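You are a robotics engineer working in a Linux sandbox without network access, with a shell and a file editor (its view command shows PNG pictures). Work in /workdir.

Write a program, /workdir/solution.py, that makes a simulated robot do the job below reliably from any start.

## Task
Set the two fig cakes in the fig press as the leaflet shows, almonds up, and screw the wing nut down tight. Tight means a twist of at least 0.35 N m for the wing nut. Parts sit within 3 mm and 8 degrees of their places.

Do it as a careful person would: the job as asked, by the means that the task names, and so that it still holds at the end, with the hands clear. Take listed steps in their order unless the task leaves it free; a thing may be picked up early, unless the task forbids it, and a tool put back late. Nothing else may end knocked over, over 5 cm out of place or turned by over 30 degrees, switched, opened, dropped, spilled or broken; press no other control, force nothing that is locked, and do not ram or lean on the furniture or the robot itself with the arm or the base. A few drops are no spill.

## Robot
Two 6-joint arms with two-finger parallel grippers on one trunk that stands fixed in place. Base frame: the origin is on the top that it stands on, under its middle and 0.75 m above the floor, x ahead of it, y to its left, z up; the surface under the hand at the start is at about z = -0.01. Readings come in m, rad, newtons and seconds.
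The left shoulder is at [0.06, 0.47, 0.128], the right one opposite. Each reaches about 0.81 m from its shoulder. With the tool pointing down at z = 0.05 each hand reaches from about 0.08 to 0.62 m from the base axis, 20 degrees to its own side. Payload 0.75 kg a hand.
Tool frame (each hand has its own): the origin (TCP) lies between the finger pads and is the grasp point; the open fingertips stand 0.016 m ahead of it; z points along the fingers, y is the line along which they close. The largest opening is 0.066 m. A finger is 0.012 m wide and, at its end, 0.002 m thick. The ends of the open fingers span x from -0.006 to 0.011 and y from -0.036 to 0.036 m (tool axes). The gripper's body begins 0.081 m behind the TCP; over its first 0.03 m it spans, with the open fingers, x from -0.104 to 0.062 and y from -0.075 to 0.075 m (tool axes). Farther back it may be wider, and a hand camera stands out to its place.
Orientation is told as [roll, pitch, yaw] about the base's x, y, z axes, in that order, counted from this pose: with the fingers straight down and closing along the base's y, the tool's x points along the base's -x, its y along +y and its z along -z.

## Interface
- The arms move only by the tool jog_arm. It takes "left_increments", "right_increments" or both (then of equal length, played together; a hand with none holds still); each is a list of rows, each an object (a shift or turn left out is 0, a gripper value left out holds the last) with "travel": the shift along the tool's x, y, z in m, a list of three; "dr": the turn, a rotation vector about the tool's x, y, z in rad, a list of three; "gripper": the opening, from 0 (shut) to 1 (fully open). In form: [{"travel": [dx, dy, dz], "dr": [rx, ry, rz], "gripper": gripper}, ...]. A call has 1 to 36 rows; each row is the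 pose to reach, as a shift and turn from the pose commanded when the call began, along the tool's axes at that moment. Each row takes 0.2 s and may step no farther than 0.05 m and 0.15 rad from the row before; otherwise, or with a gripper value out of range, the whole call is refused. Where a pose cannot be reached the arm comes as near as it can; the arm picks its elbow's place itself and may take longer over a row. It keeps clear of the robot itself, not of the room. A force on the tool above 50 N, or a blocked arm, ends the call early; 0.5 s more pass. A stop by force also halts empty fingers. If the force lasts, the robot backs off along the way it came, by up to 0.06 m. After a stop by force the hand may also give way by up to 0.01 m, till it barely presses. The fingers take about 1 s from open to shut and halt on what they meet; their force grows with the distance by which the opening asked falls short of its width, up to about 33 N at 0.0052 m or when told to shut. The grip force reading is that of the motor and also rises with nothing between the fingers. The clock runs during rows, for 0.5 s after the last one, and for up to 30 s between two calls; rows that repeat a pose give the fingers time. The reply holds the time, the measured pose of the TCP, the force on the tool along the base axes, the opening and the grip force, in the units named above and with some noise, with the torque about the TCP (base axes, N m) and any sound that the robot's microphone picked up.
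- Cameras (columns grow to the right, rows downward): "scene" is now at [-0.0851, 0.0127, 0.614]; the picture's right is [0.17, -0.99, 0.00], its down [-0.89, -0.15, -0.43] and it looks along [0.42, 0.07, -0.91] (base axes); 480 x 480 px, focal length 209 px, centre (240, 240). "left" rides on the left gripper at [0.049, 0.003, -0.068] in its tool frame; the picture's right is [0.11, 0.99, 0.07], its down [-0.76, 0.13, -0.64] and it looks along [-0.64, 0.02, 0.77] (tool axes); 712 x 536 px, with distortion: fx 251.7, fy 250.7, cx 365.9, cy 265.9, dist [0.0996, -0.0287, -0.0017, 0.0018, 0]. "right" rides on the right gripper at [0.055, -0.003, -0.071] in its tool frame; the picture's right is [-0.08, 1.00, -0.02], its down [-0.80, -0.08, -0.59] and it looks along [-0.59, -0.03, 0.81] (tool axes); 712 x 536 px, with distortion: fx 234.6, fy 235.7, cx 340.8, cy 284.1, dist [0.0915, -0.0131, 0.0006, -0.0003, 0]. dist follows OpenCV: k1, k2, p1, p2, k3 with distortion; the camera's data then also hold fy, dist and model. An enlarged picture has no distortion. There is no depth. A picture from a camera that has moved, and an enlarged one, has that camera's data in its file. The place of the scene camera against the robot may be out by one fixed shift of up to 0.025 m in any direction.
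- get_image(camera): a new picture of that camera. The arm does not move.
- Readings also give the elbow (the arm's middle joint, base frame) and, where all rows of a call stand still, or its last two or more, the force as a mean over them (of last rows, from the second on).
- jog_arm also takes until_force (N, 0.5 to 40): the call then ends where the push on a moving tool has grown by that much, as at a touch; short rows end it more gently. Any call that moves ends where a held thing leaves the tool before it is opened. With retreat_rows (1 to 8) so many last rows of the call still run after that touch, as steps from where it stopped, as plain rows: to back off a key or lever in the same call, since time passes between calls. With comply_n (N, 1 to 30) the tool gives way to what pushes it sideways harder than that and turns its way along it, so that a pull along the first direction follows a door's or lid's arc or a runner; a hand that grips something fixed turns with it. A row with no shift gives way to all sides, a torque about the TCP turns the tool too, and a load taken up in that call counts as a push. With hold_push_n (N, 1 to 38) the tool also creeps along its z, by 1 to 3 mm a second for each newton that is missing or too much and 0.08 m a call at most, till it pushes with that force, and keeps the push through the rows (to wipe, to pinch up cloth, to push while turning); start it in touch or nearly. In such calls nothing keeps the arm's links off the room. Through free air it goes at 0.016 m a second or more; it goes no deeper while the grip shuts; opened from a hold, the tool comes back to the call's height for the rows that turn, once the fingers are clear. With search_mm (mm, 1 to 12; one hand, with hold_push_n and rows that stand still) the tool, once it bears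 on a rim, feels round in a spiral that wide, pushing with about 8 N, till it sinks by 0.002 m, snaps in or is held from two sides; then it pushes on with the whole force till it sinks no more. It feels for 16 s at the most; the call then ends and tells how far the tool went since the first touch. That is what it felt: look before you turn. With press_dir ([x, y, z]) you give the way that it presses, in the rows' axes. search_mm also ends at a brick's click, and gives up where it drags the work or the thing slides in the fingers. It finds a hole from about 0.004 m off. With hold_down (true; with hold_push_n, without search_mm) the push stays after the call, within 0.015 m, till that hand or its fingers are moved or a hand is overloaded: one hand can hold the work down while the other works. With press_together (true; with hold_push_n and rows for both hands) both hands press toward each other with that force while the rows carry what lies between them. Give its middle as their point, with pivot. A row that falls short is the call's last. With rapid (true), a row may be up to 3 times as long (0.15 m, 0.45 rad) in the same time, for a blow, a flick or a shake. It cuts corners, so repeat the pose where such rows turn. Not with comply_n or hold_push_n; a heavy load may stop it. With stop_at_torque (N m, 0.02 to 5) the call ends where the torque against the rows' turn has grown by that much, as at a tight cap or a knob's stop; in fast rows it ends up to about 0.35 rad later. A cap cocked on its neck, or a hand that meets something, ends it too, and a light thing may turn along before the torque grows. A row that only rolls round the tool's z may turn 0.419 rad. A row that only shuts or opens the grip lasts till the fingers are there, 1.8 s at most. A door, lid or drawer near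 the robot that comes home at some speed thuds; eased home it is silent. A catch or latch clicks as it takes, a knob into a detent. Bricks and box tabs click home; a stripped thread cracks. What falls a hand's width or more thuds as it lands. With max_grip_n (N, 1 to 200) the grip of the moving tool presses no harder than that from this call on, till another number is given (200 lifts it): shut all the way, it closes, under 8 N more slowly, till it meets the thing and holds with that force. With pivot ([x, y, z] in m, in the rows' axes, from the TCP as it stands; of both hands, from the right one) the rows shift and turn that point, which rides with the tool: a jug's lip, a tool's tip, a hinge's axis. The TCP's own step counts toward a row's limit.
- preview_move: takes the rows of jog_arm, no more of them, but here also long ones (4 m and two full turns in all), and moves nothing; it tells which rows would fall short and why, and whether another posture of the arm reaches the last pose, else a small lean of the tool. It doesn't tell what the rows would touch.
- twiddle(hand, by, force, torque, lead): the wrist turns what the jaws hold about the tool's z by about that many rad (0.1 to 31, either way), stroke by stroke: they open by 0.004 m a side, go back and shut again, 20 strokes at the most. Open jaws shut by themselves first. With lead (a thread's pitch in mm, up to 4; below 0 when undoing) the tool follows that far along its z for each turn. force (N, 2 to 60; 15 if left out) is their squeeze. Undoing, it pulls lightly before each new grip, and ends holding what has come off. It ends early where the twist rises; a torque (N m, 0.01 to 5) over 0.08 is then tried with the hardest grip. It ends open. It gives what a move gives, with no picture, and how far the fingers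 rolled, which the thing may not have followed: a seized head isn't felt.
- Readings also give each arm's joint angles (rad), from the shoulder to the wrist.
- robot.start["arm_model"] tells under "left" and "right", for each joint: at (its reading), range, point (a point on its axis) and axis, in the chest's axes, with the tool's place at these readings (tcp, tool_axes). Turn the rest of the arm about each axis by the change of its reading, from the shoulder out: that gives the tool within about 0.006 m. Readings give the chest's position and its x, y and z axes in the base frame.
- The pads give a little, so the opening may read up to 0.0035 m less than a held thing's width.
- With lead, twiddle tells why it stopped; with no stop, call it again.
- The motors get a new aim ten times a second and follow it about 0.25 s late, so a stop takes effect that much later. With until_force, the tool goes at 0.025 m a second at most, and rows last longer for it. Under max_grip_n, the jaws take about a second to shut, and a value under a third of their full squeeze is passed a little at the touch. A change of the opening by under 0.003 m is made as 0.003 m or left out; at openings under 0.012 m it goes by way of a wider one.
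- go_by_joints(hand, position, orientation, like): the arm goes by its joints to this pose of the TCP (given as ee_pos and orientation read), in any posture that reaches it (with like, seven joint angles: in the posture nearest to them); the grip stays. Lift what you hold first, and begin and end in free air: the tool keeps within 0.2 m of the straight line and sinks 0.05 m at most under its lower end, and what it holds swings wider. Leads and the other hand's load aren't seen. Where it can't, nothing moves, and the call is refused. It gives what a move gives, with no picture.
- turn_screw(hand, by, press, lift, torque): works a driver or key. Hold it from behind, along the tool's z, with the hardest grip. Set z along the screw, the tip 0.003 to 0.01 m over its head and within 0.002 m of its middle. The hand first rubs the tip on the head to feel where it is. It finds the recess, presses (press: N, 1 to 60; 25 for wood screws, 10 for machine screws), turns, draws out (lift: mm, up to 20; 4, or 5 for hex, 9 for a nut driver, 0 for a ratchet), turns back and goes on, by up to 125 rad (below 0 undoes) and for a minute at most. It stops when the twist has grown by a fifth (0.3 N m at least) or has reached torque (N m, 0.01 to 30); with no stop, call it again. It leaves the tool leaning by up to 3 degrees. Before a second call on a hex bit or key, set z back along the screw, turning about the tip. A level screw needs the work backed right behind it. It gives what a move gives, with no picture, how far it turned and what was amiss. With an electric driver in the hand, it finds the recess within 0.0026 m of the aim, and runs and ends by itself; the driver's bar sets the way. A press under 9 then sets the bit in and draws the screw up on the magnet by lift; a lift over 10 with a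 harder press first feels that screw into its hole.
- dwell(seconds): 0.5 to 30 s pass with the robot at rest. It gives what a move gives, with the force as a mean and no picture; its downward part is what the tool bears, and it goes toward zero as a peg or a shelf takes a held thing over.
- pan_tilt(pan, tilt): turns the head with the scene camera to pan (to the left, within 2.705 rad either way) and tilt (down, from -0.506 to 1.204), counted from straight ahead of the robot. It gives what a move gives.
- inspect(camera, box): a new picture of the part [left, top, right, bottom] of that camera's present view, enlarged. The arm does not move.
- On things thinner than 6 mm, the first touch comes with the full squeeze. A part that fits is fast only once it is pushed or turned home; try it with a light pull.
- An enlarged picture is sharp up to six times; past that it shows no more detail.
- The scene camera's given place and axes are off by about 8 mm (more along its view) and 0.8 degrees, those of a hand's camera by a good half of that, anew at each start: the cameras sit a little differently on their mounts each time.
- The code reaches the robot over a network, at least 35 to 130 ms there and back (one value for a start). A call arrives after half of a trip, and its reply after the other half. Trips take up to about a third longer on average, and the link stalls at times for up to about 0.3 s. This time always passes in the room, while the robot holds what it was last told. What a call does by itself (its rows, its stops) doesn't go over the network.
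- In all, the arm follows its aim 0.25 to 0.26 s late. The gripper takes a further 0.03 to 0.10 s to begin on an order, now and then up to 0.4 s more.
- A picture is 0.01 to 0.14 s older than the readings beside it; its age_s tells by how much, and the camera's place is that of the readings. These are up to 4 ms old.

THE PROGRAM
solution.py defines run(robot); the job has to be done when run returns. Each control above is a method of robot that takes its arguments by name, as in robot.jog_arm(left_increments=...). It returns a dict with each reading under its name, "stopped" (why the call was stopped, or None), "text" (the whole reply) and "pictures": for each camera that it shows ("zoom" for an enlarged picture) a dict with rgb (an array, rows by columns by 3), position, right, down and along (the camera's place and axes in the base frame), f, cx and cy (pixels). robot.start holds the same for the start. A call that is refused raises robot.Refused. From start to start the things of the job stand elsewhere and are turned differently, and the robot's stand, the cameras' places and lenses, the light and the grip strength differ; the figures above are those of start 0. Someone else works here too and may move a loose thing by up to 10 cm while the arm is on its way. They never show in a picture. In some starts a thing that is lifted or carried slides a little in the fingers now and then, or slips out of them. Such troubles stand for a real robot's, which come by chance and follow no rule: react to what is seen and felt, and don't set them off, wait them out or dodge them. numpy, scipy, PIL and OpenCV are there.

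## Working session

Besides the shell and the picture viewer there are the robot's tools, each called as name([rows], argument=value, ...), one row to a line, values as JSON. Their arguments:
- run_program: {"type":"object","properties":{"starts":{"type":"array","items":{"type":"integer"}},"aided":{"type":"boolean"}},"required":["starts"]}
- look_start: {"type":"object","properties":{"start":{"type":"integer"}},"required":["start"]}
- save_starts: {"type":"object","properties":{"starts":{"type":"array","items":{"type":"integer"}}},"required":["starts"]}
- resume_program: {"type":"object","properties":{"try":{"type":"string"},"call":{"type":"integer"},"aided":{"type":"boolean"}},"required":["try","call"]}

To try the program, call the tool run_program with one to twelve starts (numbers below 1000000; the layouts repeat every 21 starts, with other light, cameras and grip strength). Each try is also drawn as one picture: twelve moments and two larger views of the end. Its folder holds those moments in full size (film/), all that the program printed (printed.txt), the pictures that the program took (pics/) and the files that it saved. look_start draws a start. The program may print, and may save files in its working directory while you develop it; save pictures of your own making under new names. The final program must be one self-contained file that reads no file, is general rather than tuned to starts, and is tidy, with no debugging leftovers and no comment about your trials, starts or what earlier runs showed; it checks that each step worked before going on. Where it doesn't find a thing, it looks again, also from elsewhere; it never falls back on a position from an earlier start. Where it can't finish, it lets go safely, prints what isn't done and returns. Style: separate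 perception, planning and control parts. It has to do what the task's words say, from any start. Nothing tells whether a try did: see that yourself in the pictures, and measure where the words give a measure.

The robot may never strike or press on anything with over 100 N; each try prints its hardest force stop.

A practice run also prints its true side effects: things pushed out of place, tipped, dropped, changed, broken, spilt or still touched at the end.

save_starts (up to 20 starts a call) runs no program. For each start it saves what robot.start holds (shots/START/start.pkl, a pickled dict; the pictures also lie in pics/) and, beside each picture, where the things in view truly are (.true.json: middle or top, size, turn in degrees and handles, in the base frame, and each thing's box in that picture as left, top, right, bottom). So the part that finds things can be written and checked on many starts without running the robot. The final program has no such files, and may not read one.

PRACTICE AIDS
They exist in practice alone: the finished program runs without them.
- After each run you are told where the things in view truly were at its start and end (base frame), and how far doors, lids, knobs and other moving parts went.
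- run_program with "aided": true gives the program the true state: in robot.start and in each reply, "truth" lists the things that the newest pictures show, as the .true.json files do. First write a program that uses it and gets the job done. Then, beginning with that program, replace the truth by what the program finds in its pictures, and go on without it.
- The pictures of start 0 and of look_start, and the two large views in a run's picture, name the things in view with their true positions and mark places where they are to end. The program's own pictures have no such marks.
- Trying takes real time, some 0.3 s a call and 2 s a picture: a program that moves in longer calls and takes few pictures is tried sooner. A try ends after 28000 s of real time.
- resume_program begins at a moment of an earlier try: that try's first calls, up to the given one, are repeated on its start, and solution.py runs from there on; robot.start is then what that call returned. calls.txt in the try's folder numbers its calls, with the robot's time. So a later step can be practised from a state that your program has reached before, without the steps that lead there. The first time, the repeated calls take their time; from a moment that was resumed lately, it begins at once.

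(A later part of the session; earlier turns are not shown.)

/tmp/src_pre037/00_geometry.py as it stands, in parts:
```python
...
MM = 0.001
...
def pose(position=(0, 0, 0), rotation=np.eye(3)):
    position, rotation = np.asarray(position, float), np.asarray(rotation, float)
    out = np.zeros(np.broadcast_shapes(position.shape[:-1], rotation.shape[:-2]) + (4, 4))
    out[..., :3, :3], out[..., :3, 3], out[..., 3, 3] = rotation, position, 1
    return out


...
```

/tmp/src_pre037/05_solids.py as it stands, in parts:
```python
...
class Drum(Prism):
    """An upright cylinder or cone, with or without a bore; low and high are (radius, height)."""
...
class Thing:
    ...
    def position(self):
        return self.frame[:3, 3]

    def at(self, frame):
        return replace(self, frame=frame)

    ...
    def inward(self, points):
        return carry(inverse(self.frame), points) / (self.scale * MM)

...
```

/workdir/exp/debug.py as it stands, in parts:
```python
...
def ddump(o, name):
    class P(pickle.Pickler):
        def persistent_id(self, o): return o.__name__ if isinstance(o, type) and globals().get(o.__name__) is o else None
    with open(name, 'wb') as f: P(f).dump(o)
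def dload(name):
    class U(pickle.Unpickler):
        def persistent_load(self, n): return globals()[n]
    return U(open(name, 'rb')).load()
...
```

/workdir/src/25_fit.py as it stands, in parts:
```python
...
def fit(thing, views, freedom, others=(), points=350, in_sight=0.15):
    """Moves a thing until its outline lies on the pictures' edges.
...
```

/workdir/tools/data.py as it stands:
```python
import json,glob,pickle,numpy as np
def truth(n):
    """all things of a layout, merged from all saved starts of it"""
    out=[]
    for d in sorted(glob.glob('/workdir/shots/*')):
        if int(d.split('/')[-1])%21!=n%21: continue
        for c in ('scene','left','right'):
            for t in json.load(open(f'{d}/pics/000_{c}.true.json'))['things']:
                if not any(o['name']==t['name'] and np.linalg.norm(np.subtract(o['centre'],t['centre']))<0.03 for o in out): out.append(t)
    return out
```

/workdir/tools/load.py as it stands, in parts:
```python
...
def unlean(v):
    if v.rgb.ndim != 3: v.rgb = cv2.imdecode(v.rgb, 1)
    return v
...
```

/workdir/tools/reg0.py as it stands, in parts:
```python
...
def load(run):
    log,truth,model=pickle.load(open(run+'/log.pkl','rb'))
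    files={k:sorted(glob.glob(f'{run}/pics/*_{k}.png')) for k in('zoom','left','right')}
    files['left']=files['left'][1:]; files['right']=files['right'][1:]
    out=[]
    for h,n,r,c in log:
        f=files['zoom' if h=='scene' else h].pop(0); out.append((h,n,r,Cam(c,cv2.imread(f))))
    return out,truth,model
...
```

View /workdir/runs/037_start161/f094.jpg

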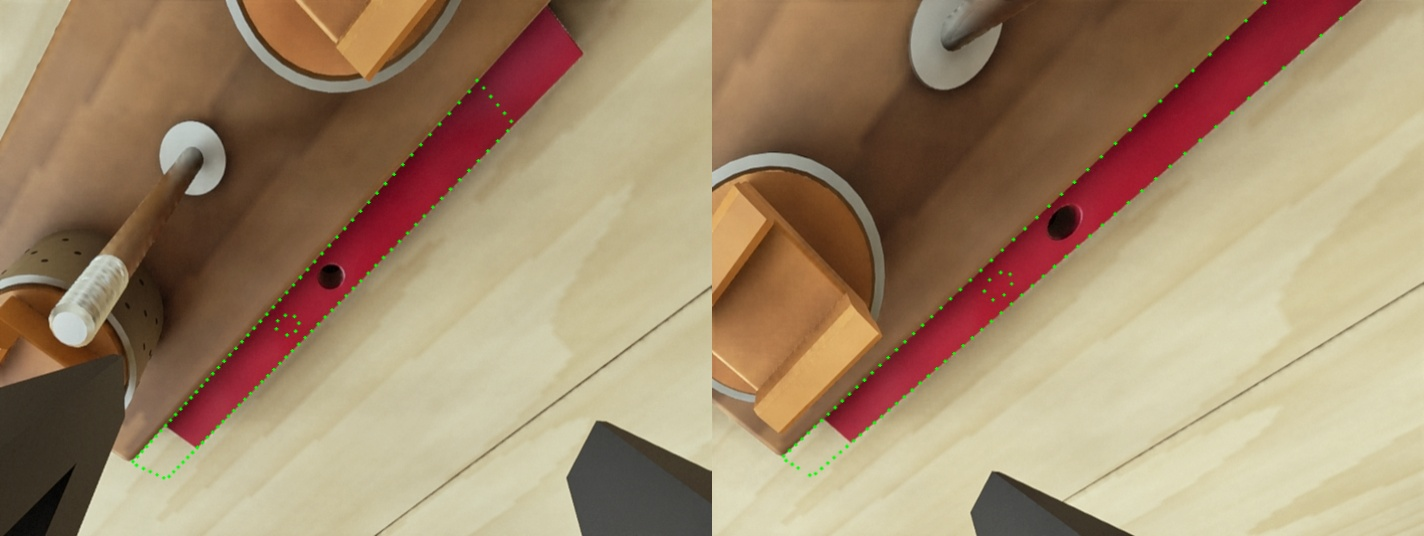

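```bash
cd /workdir && grep "fit#.* bar\|recover ->" runs/037_start161/out.txt | sed -n '12,$p' | cut -c1-90; cat tools/mock.py
```

```text
 735   fit#95 bar q=0.25 d=[-0.2  1.  -0.9] r=[ 0.  -0.  -5.9]
 735   fit#96 bar q=0.25 d=[  5.6  12.9 -12. ] r=[-9.3 12.1 -6.2]
 759  recover -> scale 0.968 table -7.8 bar [283  82  15] t19 q0.48, spring [184 -62  15] 
 767   fit#97 bar q=0.26 d=[-1.7  0.8 -2.4] r=[ 0.   0.  -9.4]
 767   fit#98 bar q=0.57 d=[-7.6  8.7 -6. ] r=[-6.7 17.4 -3.2]
 767   fit#99 bar q=0.57 d=[-0.   0.2 -0. ] r=[ 0.  0. -0.]
 791  recover -> scale 0.968 table -7.8 bar [283  81  15] t19 q0.47, spring [184 -62  15] 
 799   fit#100 bar q=0.36 d=[-5.3  1.6  1.9] r=[-0.   0.  -5.8]
 799   fit#101 bar q=0.41 d=[-4.5 -1.   7.6] r=[-9.5 -0.5 -4.3]
 802   fit#102 bar q=0.47 d=[-0.5  0.4  0. ] r=[0. 0. 0.]
 802   fit#103 bar q=0.46 d=[-0.5  1.3  0. ] r=[0. 0. 0.]
 852  recover -> scale 0.968 table -7.8 bar [283 105   3] t2 q0.90, spring [184 -62  15] t
 860   fit#104 bar q=0.63 d=[ 1.4  0.6 -1.4] r=[-0.  -0.  -0.2]
 884  recover -> scale 0.968 table -7.8 bar [257  99  42] t10 q0.70, spring [184 -62  15] 
 892   fit#105 bar q=0.21 d=[ 4.   0.7 -2. ] r=[0.  0.  4.2]
 892   fit#106 bar q=0.27 d=[11.4  2.3  2.4] r=[-21.3 -10.2  -0.9]
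 916  recover -> scale 0.968 table -7.8 bar [283 105   2] t2 q0.90, spring [184 -62  15] t
 924   fit#107 bar q=0.59 d=[ 1.1  0.4 -1.3] r=[ 0.   0.  -0.1]
 924   fit#108 bar q=0.78 d=[ 1.2  0.7 -1.2] r=[-0.7 -1.6 -0.3]
 924   fit#109 bar q=0.79 d=[-0.  -0.1  0. ] r=[ 0.2 -0.4  0. ]
 948  recover -> scale 0.968 table -7.8 bar [258  99  41] t11 q0.70, spring [184 -62  15] 
 956   fit#110 bar q=0.26 d=[ 0.8  2.  -3. ] r=[-0.   0.   4.2]
 956   fit#111 bar q=0.35 d=[ 0.4  6.  -6.5] r=[6.2 3.5 3.3]
 956   fit#112 bar q=0.35 d=[-0.   0.  -0.1] r=[-0. -0.  0.]
 959   fit#113 bar q=0.11 d=[-1.   0.2  0. ] r=[0. 0. 0.]
 959   fit#114 bar q=0.22 d=[-3.7 -1.6  0. ] r=[0. 0. 0.]
 959   fit#115 bar q=0.23 d=[-0.  -0.1  0. ] r=[0. 0. 0.]
 983  recover -> scale 0.968 table -7.8 bar [258 104  35] t11 q0.70, spring [184 -62  15] 
 991   fit#116 bar q=0.21 d=[-6.1  2.6 -0.6] r=[ 0.   0.  -1.5]
 991   fit#117 bar q=0.38 d=[19.9  4.7 -9.8] r=[-4.4  6.9 -0.2]
 991   fit#118 bar q=0.39 d=[-0.3 -2.7  0.4] r=[-0.1  0.2 -0.1]
 994   fit#119 bar q=0.31 d=[-0.2 -0.1  0. ] r=[0. 0. 0.]
 994   fit#120 bar q=0.26 d=[3.4 0.6 0. ] r=[0. 0. 0.]
1018  recover -> scale 0.968 table -7.8 bar [257  99  42] t10 q0.70, spring [184 -62  15] 
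1026   fit#121 bar q=0.22 d=[ 6.9 -2.6  5.5] r=[-0.  -0.   0.5]
1026   fit#122 bar q=0.25 d=[11.7  1.3  1.4] r=[-21.7  -8.9  -1.5]
1050  recover -> scale 0.968 table -7.8 bar [283 105   2] t1 q0.91, spring [184 -62  15] t
1058   fit#123 bar q=0.64 d=[ 1.2  0.4 -1.2] r=[ 0.   0.  -0.2]
1082  recover -> scale 0.968 table -7.8 bar [243  73  62] t20 q0.50, spring [184 -62  15] 
1090   fit#124 bar q=0.21 d=[-6.3 -2.1  8.3] r=[-0.   0.  -4.8]
1090   fit#125 bar q=0.29 d=[-13.3  -4.3  10. ] r=[-14.7  -0.2 -12.9]
1090   fit#126 bar q=0.30 d=[0.  1.2 0.2] r=[-0.1  0.3 -0. ]
1114  recover -> scale 0.968 table -7.8 bar [247 130  62] t29 q0.56, spring [184 -62  15] 
1122   fit#127 bar q=0.18 d=[-7.2  2.3  3.6] r=[ 0.  -0.  -4.6]
1122   fit#128 bar q=0.17 d=[-9.3  4.1  5.2] r=[-1.   1.3 -5.6]
"""dry run of planning and control: ideal robot, no pictures"""
import sys; sys.path[:0]=['/workdir/tools']
exec(open('/workdir/tools/load.py').read())
import data
N={'press base':'base','steel mould':'mould','fig cake':'cake','wooden follower':'follower','press bar':'bar','press spring':'spring','brass washer':'washer','wing nut':'nut','stoneware crock':'crock'}
def world_of(n):
    TT=data.truth(n); b=[t for t in TT if t['name']=='press base'][0]; w=World(b['foot_top_z'][0]); w.scale=b['size'][0]/.25
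    for t in TT:
        k=N.get(t['name'],t['name']); F=pose(t['centre'][:2]+[t['foot_top_z'][0]],about(2,t['yaw']*DEG))
        if k not in SHAPES: continue
        th=Thing(k,SHAPES[k],F,w.scale)
        if k=='leaflet': th.scale=t['size'][0]/.42; th.frame=F@pose((0,-t['size'][1]/2,0))
        elif k=='crock': th.scale=1.0
        if k=='fig board': th.scale=t['size'][0]/.17
        (w.press if k=='base' else w.loose if k in HOLDS else w.boards if k in BOARDS else w.fixed).append(th)
    w.surveyed=w.ground(); return w
class Mock:
    class Refused(Exception): pass
    def __init__(s,n):
        s.start=pickle.load(open(f'/workdir/shots/{n}/start.pkl','rb')); s.state={k:v for k,v in s.start.items() if k!='pictures'}; s.state['stopped']=None; s.state['text']=''; s.calls=s.pics=0; s.turned=0
        s.cmd={h:pose(s.start[h+'_ee_pos'],Rotation.from_euler('xyz',s.start[h+'_orientation']).as_matrix()@TOOL_DOWN) for h in HANDS}
    def reply(s):
        s.calls+=1
        for h in HANDS:
            a=s.job.arms[h]; T=a.told.tool(a.wanted)
            s.state[h+'_ee_pos']=T[:3,3]; s.state[h+'_orientation']=Rotation.from_matrix(T[:3,:3]@TOOL_DOWN).as_euler('xyz')
        return dict(s.state)
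    def jog_arm(s,**k):
        for h in HANDS:
            rows=k.get(h+'_increments'); prev=np.eye(4)
            if not rows: continue
            assert len(rows)<=36
            for r in rows:
                T=pose(r.get('travel',(0,0,0)),turn(r.get('dr',(0,0,0)))); d=inverse(prev)@T; prev=T; v=turn_vector(d[:3,:3])
                if np.linalg.norm(d[:3,3])>0.05 or np.linalg.norm(v)>0.15: raise s.Refused('step %s %s'%(d[:3,3]/MM,v/DEG))
                if 'gripper' in r:
                    w=r['gripper']*OPENING
                    s.state[h+'_grip_width']=w if w>0 else s.meets
        if k.get('stop_at_torque',0)>0.12:
            s.turned+=1
            if s.turned>11:
                for h in HANDS: s.state[h+'_wrist_torque']=[0,0,1.1]
                return dict(s.reply(),stopped='torque')
        return s.reply()
    def go_by_joints(s,**k): return s.reply()
    def dwell(s,**k): return s.reply()
    def get_image(s,camera): s.pics+=1; return dict(s.reply(),pictures=s.start['pictures'])
def dry(n,extra=None):
    r=Mock(n); job=r.job=Job(r); G=globals(); out=[]; t0=time.process_time()
    G['fit']=lambda thing,*a,**k: replace(thing,quality=0.7)
    def prepare():
        for a in job.arms.values(): job.park(a)
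        job.world=world_of(n); c=job.cameras.calibration=Calibration({h:a.told for h,a in job.arms.items()},[job.cameras.picture('scene')])
        for h in HANDS: c.told_mounts[h]=c.mounts[h]=inverse(r.cmd[h])@job.cameras.picture(h).told
    job.prepare=prepare
    def close_up(arm,*a): r.pics+=1; arm.rest(); return job.cameras.on_hand(arm.hand)
    job.cameras.close_up=close_up; job.recover=job.withdraw; G['with_almonds']=lambda c,v: c
    take=job.take
    def take1(arm,thing,grasp): r.meets=grasp.width; out.append('%s:%s%.0f'%(thing.kind[:3],arm.hand[0],np.degrees(np.arccos(-grasp.frame[2,2])))); take(arm,thing,grasp)
    job.take=take1
    if extra: extra(job)
    try: job.work()
    except SystemError: pass
    print(n,*out,'calls',r.calls,'pics',r.pics,'cpu %.0f'%(time.process_time()-t0),flush=True)
if __name__=='__main__':
    for n in map(int,sys.argv[1:]):
        try: dry(n)
        except Exception: print(n,traceback.format_exc(-3))
```

```bash
cd /workdir && sed -n '/fill ======== bar/,/fill ======== spring/p' runs/037_start154/out.txt | grep -v "watch\|rise ->" | sed 's/ | .*\(.\{100\}\)$/ | ..\1/' | cut -c1-170 | head -100
```

```text
 718  fill ======== bar 0  t=978 cpu=140
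 718   next_move -> right cost 2.5 lean -20 w 20.7 to [177.7  81.4  95.7]
 726   fit#97 bar q=0.34 d=[-6.8  2.3 -0.3] r=[ 0.  0. -0.]
 726   fit#98 bar q=0.53 d=[14.  -0.3 -1.4] r=[-0.1  0.5 -0.1]
 726   fit#99 bar q=0.51 d=[-0.  -0.1  0.1] r=[ 0. -0. -0.]
 726   next_move -> right cost 2.5 lean -20 w 20.7 to [177.7  81.4  95.7]
 729   fit#100 bar q=0.38 d=[ 0.1 -0.   0. ] r=[0. 0. 0.]
 729   fit#101 bar q=0.39 d=[-0.2 -1.4  0. ] r=[0. 0. 0.]
 741   approach ->  | ../3 27:1.0/-0.7/3 23:0.5/0.1/4 19:0.9/1.1/3 18:0.9/-0.1/4 17:0.2/-0.9/3 17:0.2/-0.7/2 F=[1.2 1.8 2.5]
 742   grip -> w=20.5 f=33.0
 748    fit#102 bar q=0.51 d=[-0.8 -0.  -0.2] r=[-0.  -0.7 -0. ]
 748    fit#103 bar q=0.58 d=[-2.5 -0.5  0.9] r=[ 2.7 -0.9 -1.1]
 748    fit#104 bar q=0.59 d=[-0.2 -0.   0.1] r=[ 0.2  0.1 -0. ]
 748   see_load -> [(array([-0.5, -0.6, 11.3]), array([-19. ,   3.4, -54. ]), 'w', 20.5)]
 756    fit#105 stud q=0.49 d=[-0.1  0.1  0.5] r=[0. 0. 0.]
 756    fit#106 stud q=0.50 d=[-0.1  0.1  0.5] r=[0. 0. 0.]
 756   aim_at_seat -> [177.6  81.5  96.2]
 759    fit#107 bar q=0.59 d=[ 0.5 -0.   0.1] r=[-0.   0.1  0. ]
 759    fit#108 bar q=0.62 d=[-3.3  0.   1.2] r=[ 0.1 -0.1 -0. ]
 759   see_load -> [(array([-0. , -0.7, 11.3]), array([-19.1,   3.3, -53.9]), 'w', 20.5)]
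 769   approach ->  | ../1.0/0 198:0.7/-0.8/2 197:0.5/-0.0/1 196:1.1/-1.5/1 195:0.4/-0.6/-7 192:0.2/2.3/1 F=[ 3.8 14.6  1. ]
 774   press_down -> 74.5 | 190:0.8/1.5/1 188:0.4/1.5/3 186:0.3/3.5/4 184:0.3/5.4/2 180:0.1/9.4/8 F=[ 3.6 12.5  8.3]
 787    fit#109 stud q=0.48 d=[-0.3 -0.   0.6] r=[0. 0. 0.]
 787    fit#110 stud q=0.48 d=[-0.3 -0.   0.6] r=[0. 0. 0.]
 787   aim_at_seat -> [177.4  81.4  96.3]
 790    fit#111 bar q=0.61 d=[-0.5  0.  -0.1] r=[ 0.1 -0.7 -0.1]
 790    fit#112 bar q=0.60 d=[ 0.4  0.  -0.5] r=[ 0.1 -0.8 -0.1]
 790   see_load -> [(array([-0.5, -0.6, 11.2]), array([-18.5,   3.5, -54.1]), 'w', 20.5)]
 798   approach ->  | ../-0.5/2 201:1.0/-0.1/2 199:0.8/-1.2/2 198:0.2/0.1/2 194:0.3/-1.9/2 192:0.3/-1.2/1 F=[ 5.  18.1  1.2]
 803   press_down -> 74.7 | 190:0.5/0.0/2 188:1.0/1.7/3 186:0.6/3.6/-3 184:0.5/5.6/2 180:0.7/9.5/8 F=[ 3.8 11.6  7.6]
 816    fit#113 stud q=0.57 d=[-0.1  0.1  0.5] r=[0. 0. 0.]
 816    fit#114 stud q=0.57 d=[-0.1  0.1  0.5] r=[0. 0. 0.]
 816   aim_at_seat -> [177.6  81.5  96.2]
 819    fit#115 bar q=0.58 d=[ 0.1 -0.   0.1] r=[-0.  -0.   0.1]
 819    fit#116 bar q=0.60 d=[ 5.1 -0.1 -1.1] r=[-0.2  0.8  0.3]
 819   see_load -> [(array([-0.4, -0.7, 11.3]), array([-18.4,   3.4, -54.1]), 'w', 20.5)]
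 826   approach ->  | ..8/-3.5/1 205:1.4/-4.1/2 201:0.4/-1.0/2 199:0.3/0.9/2 195:0.4/-0.6/2 192:0.2/2.4/2 F=[ 3.2 14.9  1.7]
 831   press_down -> 74.8 | 190:0.5/-0.2/3 188:0.4/1.8/4 186:0.4/3.8/4 184:0.4/5.7/6 180:0.4/9.7/6 F=[ 3.9 12.8  6.1]
 837   TROUBLE the bar did not go in 
Setback: the bar did not go in.
 837   recover 
 860  recover -> scale 1.037 table -4.4 spring [349 213  25] t0 q0.53, washer [350 253  21] t0 q0.63, nut [341 328  19] t0 q0.60, base [178  82  83] t0 q0.64
 860  fill ======== bar 0  t=1120 cpu=149
 868    fit#117 stud q=0.50 d=[ 0.  -0.4  0.5] r=[0. 0. 0.]
 868    fit#118 stud q=0.54 d=[ 0.  -0.4  0.6] r=[0. 0. 0.]
 868   aim_at_seat -> [177.5  81.4  96.3]
 871    fit#119 bar q=0.56 d=[ 1.6 -0.1  0.4] r=[-0.2  0.9  0.3]
 871    fit#120 bar q=0.59 d=[-2.2  0.1  0.4] r=[ 0.  -0.9 -0.1]
 871   see_load -> [(array([ 1.2, -0.8, 11.7]), array([-19.4,   3.2, -53.8]), 'w', 20.5)]
 880   approach ->  | ../-1.3/2 200:0.3/-0.1/2 196:0.6/-1.2/2 195:0.6/-0.0/-3 194:0.5/1.1/2 193:0.8/1.5/2 F=[ 3.9 14.9  2.1]
 885   press_down -> 74.1 | 191:1.2/1.5/2 189:0.5/1.0/3 187:0.5/3.0/3 185:0.5/5.0/3 181:0.9/9.0/7 F=[ 3.6 12.4  7.2]
 897    fit#121 stud q=0.54 d=[ 0.2 -0.4  0.4] r=[0. 0. 0.]
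 897    fit#122 stud q=0.55 d=[ 0.2 -0.4  0.4] r=[0. 0. 0.]
 897   aim_at_seat -> [177.7  81.5  96.1]
 900    fit#123 bar q=0.48 d=[ 1.3 -0.   0.6] r=[ 0.1  1.2 -0. ]
 900    fit#124 bar q=0.62 d=[ 1.3  0.1 -1.1] r=[ 0.  -1.3 -0.1]
 900    fit#125 bar q=0.64 d=[ 0.1  0.  -0. ] r=[ 0.  0. -0.]
 900   see_load -> [(array([ 2.5, -0.7, 10.5]), array([-18.1,   3.3, -54.3]), 'w', 20.5)]
 909   approach ->  | ..-2.6/3 199:1.2/-1.1/-6 198:0.5/0.6/3 197:0.8/-0.7/2 196:0.3/-0.3/-3 192:0.1/0.6/2 F=[ 4.  17.2  1.8]
 914   press_down -> 74.5 | 190:0.4/-0.3/2 188:0.6/1.7/3 186:0.5/3.5/5 184:0.4/5.4/5 180:0.3/9.4/6 F=[ 3.7 13.8  5.9]
 927    fit#126 stud q=0.54 d=[ 0.  -0.4  0.8] r=[0. 0. 0.]
 927    fit#127 stud q=0.53 d=[ 0.  -0.4  0.8] r=[0. 0. 0.]
 927   aim_at_seat -> [177.5  81.5  96.5]
 930    fit#128 bar q=0.63 d=[ 0.2  0.  -0. ] r=[-0.2 -4.7  0.1]
 930    fit#129 bar q=0.48 d=[ 2.  -0.1  0.7] r=[-0.3 -2.8  0.3]
 930   see_load -> [(array([ 2.7, -0.7, 10.5]), array([-13.6,   3. , -55.6]), 'w', 20.5)]
 942   approach ->  | ..-1.1/2 196:1.3/-0.4/-7 195:1.2/1.1/-6 194:1.1/-1.0/0 193:1.2/-1.5/4 192:0.8/2.0/3 F=[ 4.8 18.5  3.3]
 947   press_down -> 74.4 | 190:0.4/1.2/4 188:0.3/1.3/4 186:0.6/3.3/4 184:0.5/5.3/6 180:0.6/9.2/7 F=[ 3.7 17.4  7.4]
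 953   TROUBLE the bar did not go in 
Setback: the bar did not go in.
 953   recover 
 980     fit#130 bar q=0.60 d=[-0.3 -0.   0.2] r=[-0.  -6.4 -0.4]
 980     fit#131 bar q=0.58 d=[ 4.  -0.1 -0.3] r=[-0.  -6.7 -0.4]
 980    see_load -> [(array([ 2.4, -0.7, 10.7]), array([ -7.3,   3.1, -56.7]), 'w', 20.5)]
 981    !! jog_arm {'text': 'the right upper arm leant on something, up to 5 N'}
 990     TROUBLE something is in the way of the right hand 126:2.1/-0.2/-4 101:1.4/1.0/1 76:2.0/1.0/4 51:1.4/1.3/5 37:1.2/-0.9/4 31:1.7/-0.3/5 27:2.0/0.4/7 24:2.5/2.7/12 
1025    press_down -> 1.9 | ..5/1 38:0.6/-0.5/1 34:0.3/-0.4/2 30:0.4/-0.3/2 26:0.3/0.2/3 22:0.9/2.9/5 18:1.4/1.9/4 F=[1.1 0.5 4.5]
1050  recover -> scale 1.037 table -4.4 bar [305 -53  16] t6 q0.85, spring [349 213  25] t0 q0.53, washer [350 253  21] t0 q0.63, nut [341 328  19] t0 q0.60, base [177  8
1050  fill ======== bar 0  t=1293 cpu=163
1050   next_move -> right cost 2.4 lean -20 w 20.7 to [177.4  81.8  95.7]
1061   fit#132 bar q=0.35 d=[-1.7  2.6  6. ] r=[ 0.  -0.  -1.3]
1061   fit#133 bar q=0.66 d=[-1.6  2.5  4.7] r=[ 1.3  2.7 -1.6]
1061   fit#134 bar q=0.66 d=[ 0. -0. -0.] r=[-0.  0. -0.]
1061   next_move -> right cost 2.3 lean -20 w 20.7 to [177.4  81.8  95.7]
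1064   fit#135 bar q=0.58 d=[-0.1 -0.   0. ] r=[0. 0. 0.]
1064   fit#136 bar q=0.58 d=[-0.1 -0.   0. ] r=[0. 0. 0.]
1080   approach ->  | ..3:0.4/0.5/3 39:0.1/-0.2/4 35:0.7/-0.4/4 34:1.2/-0.5/4 33:0.7/-1.2/3 33:0.4/-1.0/3 F=[-0.3 -0.1  2.8]
1081   grip -> w=20.5 f=33.0
1087    fit#137 bar q=0.82 d=[-0.6 -0.1 -0.3] r=[0.2 0.  0. ]
1087    fit#138 bar q=0.81 d=[-0.6 -0.1 -0.3] r=[0.2 0.  0. ]
1087   see_load -> [(array([ 2.5, -0.1, 10.7]), array([-19.5,   0.4, -53.9]), 'w', 20.5)]
1094    fit#139 stud q=0.54 d=[ 0.1 -0.3  0.2] r=[0. 0. 0.]
1094    fit#140 stud q=0.54 d=[ 0.1 -0.3  0.2] r=[0. 0. 0.]
1094   aim_at_seat -> [177.5  81.5  95.9]
1097    fit#141 bar q=0.81 d=[0.8 0.1 1. ] r=[-0.1  0.1  0.1]
1097    fit#142 bar q=0.83 d=[0.7 0.  1.1] r=[-0.2  0.   0.1]
1097   see_load -> [(array([ 3.3, -0.1, 11.6]), array([-19.5,   0.2, -53.9]), 'w', 20.5)]
1106   approach ->  | ..4/-0.5/2 200:0.4/1.2/1 199:0.6/1.7/2 198:0.2/-0.1/2 194:0.7/-0.1/1 193:0.3/-1.3/1 F=[ 5.  18.9  1. ]
1128   press_down -> 1.1 | .. 133:0.4/1.1/2 129:0.4/1.1/1 125:0.2/0.7/1 121:0.3/0.8/2 117:0.5/0.4/4 116:0.8/1.1/3 F=[1.3 2.2 3.3]
1142   fit#143 bar q=0.70 d=[-0.1 -0.  -0.6] r=[ 0.1  0.3 -0. ]
```

```bash
cd /workdir && grep -B9 -A8 "TROUBLE something" runs/037_start163/out.txt | cut -c1-260
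```

```text
 171   holds mould True [ 0.3 -0.1  0.8] tilt 0.5 spin -0.2
 171  fill ======== mould -70  t=348 cpu=50
 171   next_move -> right cost 0.1 lean 0 w 63.3 to [196.4  15.1  21.3]
 172   watch q=0.62 d=[ 0.2 -0.5  1.2] r=[ 0.  0. -0.]
 176   watch q=0.62 d=[ 0.3 -0.5  0.9] r=[0. 0. 0.]
 182   fit#12 mould q=0.59 d=[ 1.2 -0.1 -2.7] r=[0. 0. 0.]
 182   fit#13 mould q=0.60 d=[ 1.2 -0.1 -2.7] r=[0.1 0.2 0. ]
 182   next_move -> right cost 0.1 lean 0 w 63.3 to [196.4  15.1  21.3]
 185   fit#14 mould q=0.64 d=[0.1 0.  0. ] r=[0. 0. 0.]
 192    TROUBLE something is in the way of the right hand 77:0.6/1.4/3 69:1.8/2.3/3 65:0.8/0.7/4 62:1.4/0.5/3 58:2.0/1.2/7 54:1.9/4.9/8
Setback: something is in the way of the right hand.
 192   recover 
 198    rise ->  | 57:0.8/1.9/-1 61:1.2/-1.5/-4 67:1.6/-3.4/-6 76:1.6/-3.5/-5 77:0.3/-2.4/-6 F=[ 0.4 -0.7 -5.7]
 199    watch q=0.60 d=[ 0.3 -0.5  0.8] r=[0. 0. 0.]
 216  recover -> scale 1.076 table -8.7 spring [418 421  15] t0 q0.51, washer [377 387  15] t0 q0.70, nut [344 307  15] t0 q0.69, follower [242 312  16] t0 q0.53, follower [ 278 -205   16] t0 q0.55, cake [ 149 -142   18] t0 q0.72, cake [ 124 -246   18] t0 q0.7
 216  fill ======== mould -70  t=390 cpu=54
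 216   next_move -> right cost 0.1 lean 0 w 63.3 to [197.1  14.8  21.3]
 218   watch q=0.60 d=[-0.3 -0.2  0.9] r=[ 0.   0.  -0.1]
```

```bash
cd /workdir && grep "prepare ->\|recover ->" runs/037_start154/out.txt | grep -o "^ *[0-9]*\|bar [^,]*" | tr '\n' ' '; python3 -c "
import cv2,numpy as np
d='runs/037_start154/'
a=cv2.imread(d+'f099.jpg'); b=np.hstack([cv2.imread(d+'f104.jpg'),cv2.imread(d+'f107.jpg')])
cv2.imwrite('/tmp/v.jpg',np.vstack([a,b]))"
```

```text
 104 bar [384 -46   6] t0 q0.91  164 bar [384 -46   6] t0 q0.91  290 bar [384 -46   6] t0 q0.91  418 bar [384 -46   6] t0 q0.91  860 1050 bar [305 -53  16] t6 q0.85 1206 
```

View /tmp/v.jpg

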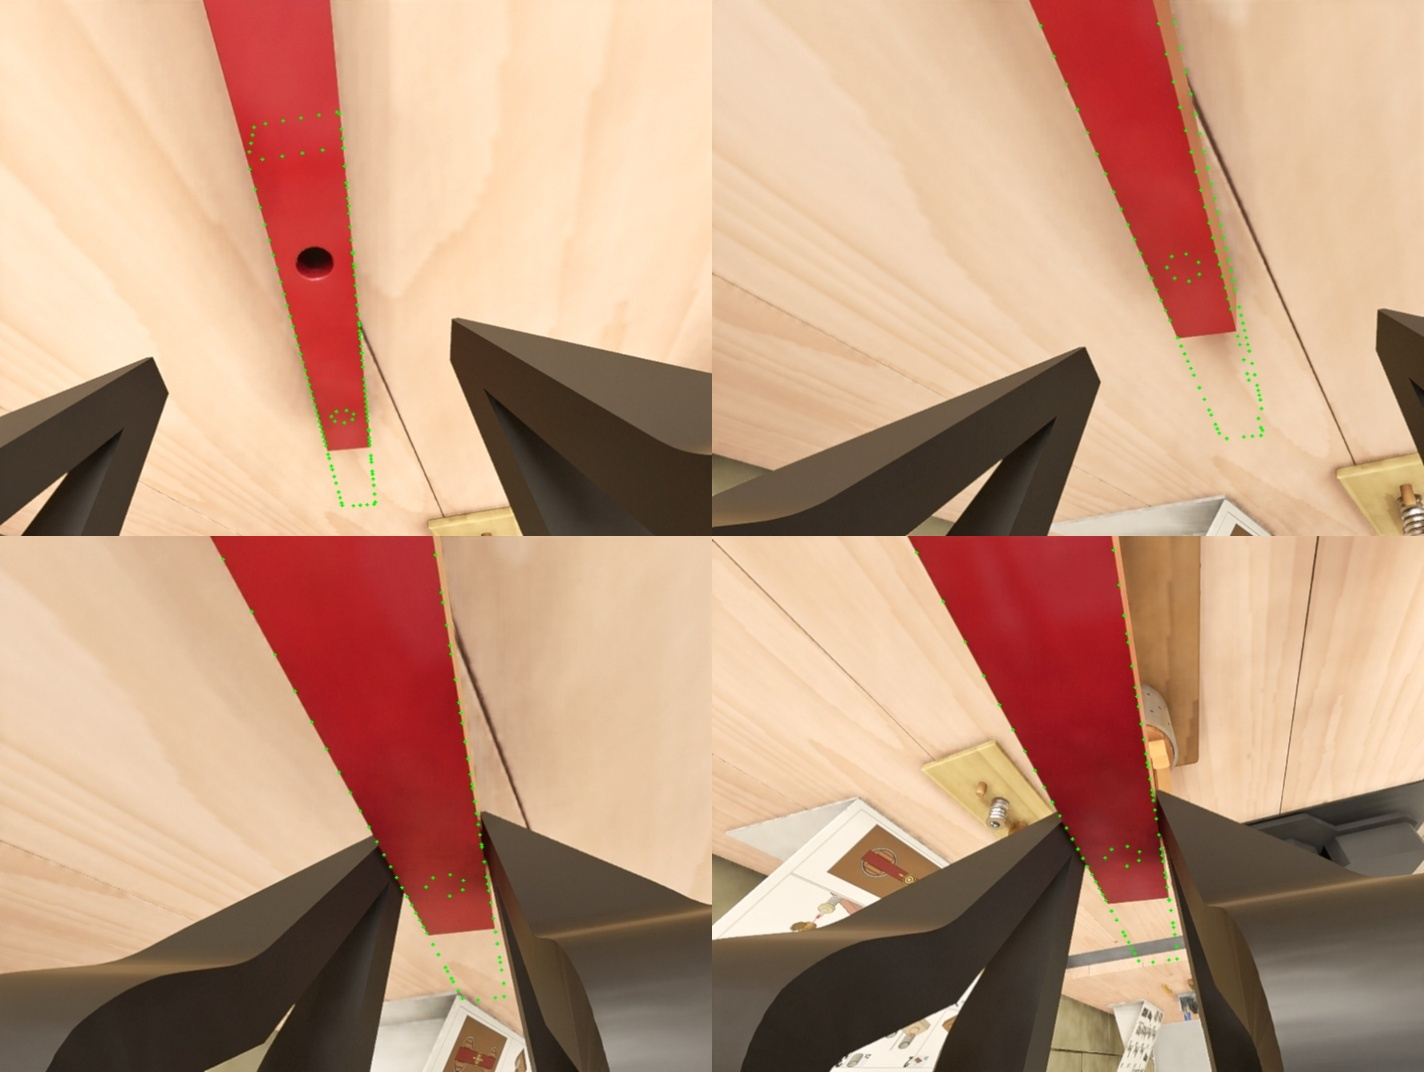

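```bash
cd /workdir && cat > /tmp/b1.py <<'EOF'
exec(open('/workdir/tools/load.py').read())
out=[]
for d in sorted(glob.glob('/workdir/runs/03*_start*')):
    if not os.path.exists(d+'/fits.pkl'): continue
    try: F=dload(d+'/fits.pkl')[0]
    except Exception as e: continue
    B=[f for f in F if f[1].kind=='bar']; groups=[]
    for f in B:
        key=tuple(len(v.rgb) for v in f[2])
        if groups and groups[-1][0]==key: groups[-1][1].append(f)
        else: groups.append((key,[f]))
    for key,g in groups:
        f=max(g,key=lambda f:f[-1].quality); inhand=np.linalg.norm(f[1].position)<0.06
        if inhand or (len(key)==2 and f[1].position[2]<0.07): out.append((os.path.basename(d),inhand,g[0],f))
ddump(out,'/tmp/bar_fits.pkl'); print(len(out))
EOF
OMP_NUM_THREADS=1 python3 /tmp/b1.py
cat > /tmp/b2.py <<'EOF'
exec(open('/workdir/tools/load.py').read())
def holes(bar, views):
    face = 18 * (bar.inward(views[0].eye)[2] > 9)
    hole = replace(bar, solids=[Drum((4.7, face - 0.1), (4.7, face), foot_shows=False)])
    doubt = np.hstack([np.array([[2.5], [0.5], [0.5]]) * MM * bar.frame[:3, :3].T, np.zeros((3, 4))])
    R=[fit(hole.at(bar.frame @ pose((x*MM,0,0))), views, doubt, points=200) for x in np.arange(-96,97,6)]
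    return np.array([(r.quality,*bar.inward(r.position)) for r in R])
for run,inhand,f0,f in dload('/tmp/bar_fits.pkl')[int(sys.argv[1])::2]:
    if f[-1].quality<0.33: continue
    views=[unlean(v) for v in f[2]]; H=holes(f[-1],views); b=H[H[:,0].argmax()]; o=H[np.abs(H[:,1]-b[1])>12][:,0].max()
    print(run[1:],'H' if inhand else 'T',f[0],'q%.2f hole %.2f at %s other %.2f'%(f[-1].quality,b[0],b[1:],o),flush=True)
EOF
(OMP_NUM_THREADS=1 python3 /tmp/b2.py 0 > /tmp/o0 2>&1 & OMP_NUM_THREADS=1 python3 /tmp/b2.py 1 > /tmp/o1 2>&1; wait); cat /tmp/o0 /tmp/o1 > /tmp/o; for k in T H; do grep -c " $k " /tmp/o; grep " $k " /tmp/o | sort -k6,6n | head -16; echo; done; grep "37_start154 T\|37_start161 T" /tmp/o | sort
```

```text
260
96
37_start161 T 111 q0.35 hole 0.11 at [-95.7  -1.5  -0.1] other 0.11
34_start82 T 84 q0.35 hole 0.16 at [-69.8   0.6   0.3] other 0.16
37_start161 T 101 q0.41 hole 0.31 at [-31.   -1.7  -0.2] other 0.30
37_start161 T 99 q0.57 hole 0.32 at [-11.   -0.1   0.2] other 0.27
37_start161 T 118 q0.39 hole 0.33 at [10.3 -0.5 -0. ] other 0.13
33_start113 T 82 q0.63 hole 0.43 at [-0.1  0.3 -0.4] other 0.27
37_start161 T 93 q0.74 hole 0.49 at [-24.3   0.1  -1. ] other 0.16
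37_start48 T 78 q0.64 hole 0.56 at [-0.2  0.1  0.7] other 0.20
34_start90 T 81 q0.69 hole 0.59 at [0.1 0.1 0.4] other 0.20
30_start23 T 84 q0.58 hole 0.60 at [ 0.1 -0.3  0.4] other 0.25
33_start124 T 89 q0.72 hole 0.62 at [0.2 0.  0.2] other 0.22
36_start82 T 82 q0.68 hole 0.70 at [0.2 0.1 0.5] other 0.18
36_start98 T 75 q0.79 hole 0.71 at [-0.7  0.1  0.6] other 0.30
31_start43 T 72 q0.70 hole 0.72 at [0.1 0.3 0.3] other 0.22
32_start63 T 72 q0.74 hole 0.73 at [0.2 0.  0.1] other 0.27
36_start131 T 61 q0.80 hole 0.73 at [-0.7  0.1  0.7] other 0.23

158
37_start154 H 104 q0.59 hole 0.22 at [22.4  0.  -0.5] other 0.17
37_start154 H 128 q0.63 hole 0.25 at [67.4 -0.1  0.4] other 0.22
37_start154 H 120 q0.59 hole 0.29 at [77.1 -0.1  0.3] other 0.26
37_start154 H 111 q0.61 hole 0.30 at [76.9  0.1  0.2] other 0.25
37_start154 H 125 q0.64 hole 0.31 at [77.2 -0.1  0.3] other 0.29
37_start154 H 108 q0.62 hole 0.32 at [75.9 -0.1  0.2] other 0.26
37_start154 H 116 q0.60 hole 0.32 at [92.1 -0.   0.8] other 0.25
36_start142 H 84 q0.81 hole 0.44 at [0.4 0.4 0.3] other 0.35
37_start154 H 130 q0.60 hole 0.54 at [94.2 -0.1  0.2] other 0.25
31_start34 H 72 q0.85 hole 0.58 at [-0.7 -0.3  0.1] other 0.25
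33_start107 H 84 q0.85 hole 0.58 at [ 0.1 -0.2  0.2] other 0.22
36_start139 H 72 q0.88 hole 0.59 at [-0.2  0.   0.3] other 0.27
30_start23 H 82 q0.82 hole 0.61 at [ 0.4 -0.3  0.6] other 0.24
31_start34 H 69 q0.89 hole 0.61 at [-0.5 -0.1  0.4] other 0.27
32_start65 H 95 q0.84 hole 0.61 at [ 0.  -0.3 -0.3] other 0.28
33_start107 H 88 q0.81 hole 0.61 at [ 0.1 -0.1  0. ] other 0.27

37_start154 T 134 q0.66 hole 0.74 at [-0.1 -0.2  0.4] other 0.26
37_start154 T 98 q0.53 hole 0.86 at [-73.8   0.    0.2] other 0.21
37_start161 T 101 q0.41 hole 0.31 at [-31.   -1.7  -0.2] other 0.30
37_start161 T 104 q0.63 hole 0.75 at [-0.3  0.1 -0.4] other 0.23
37_start161 T 109 q0.79 hole 0.86 at [-0.4 -0.2 -0.3] other 0.23
37_start161 T 111 q0.35 hole 0.11 at [-95.7  -1.5  -0.1] other 0.11
37_start161 T 118 q0.39 hole 0.33 at [10.3 -0.5 -0. ] other 0.13
37_start161 T 123 q0.64 hole 0.79 at [-0.2  0.1 -0.3] other 0.23
37_start161 T 88 q0.82 hole 0.83 at [-0.1  0.   0.3] other 0.29
37_start161 T 93 q0.74 hole 0.49 at [-24.3   0.1  -1. ] other 0.16
37_start161 T 99 q0.57 hole 0.32 at [-11.   -0.1   0.2] other 0.27
```

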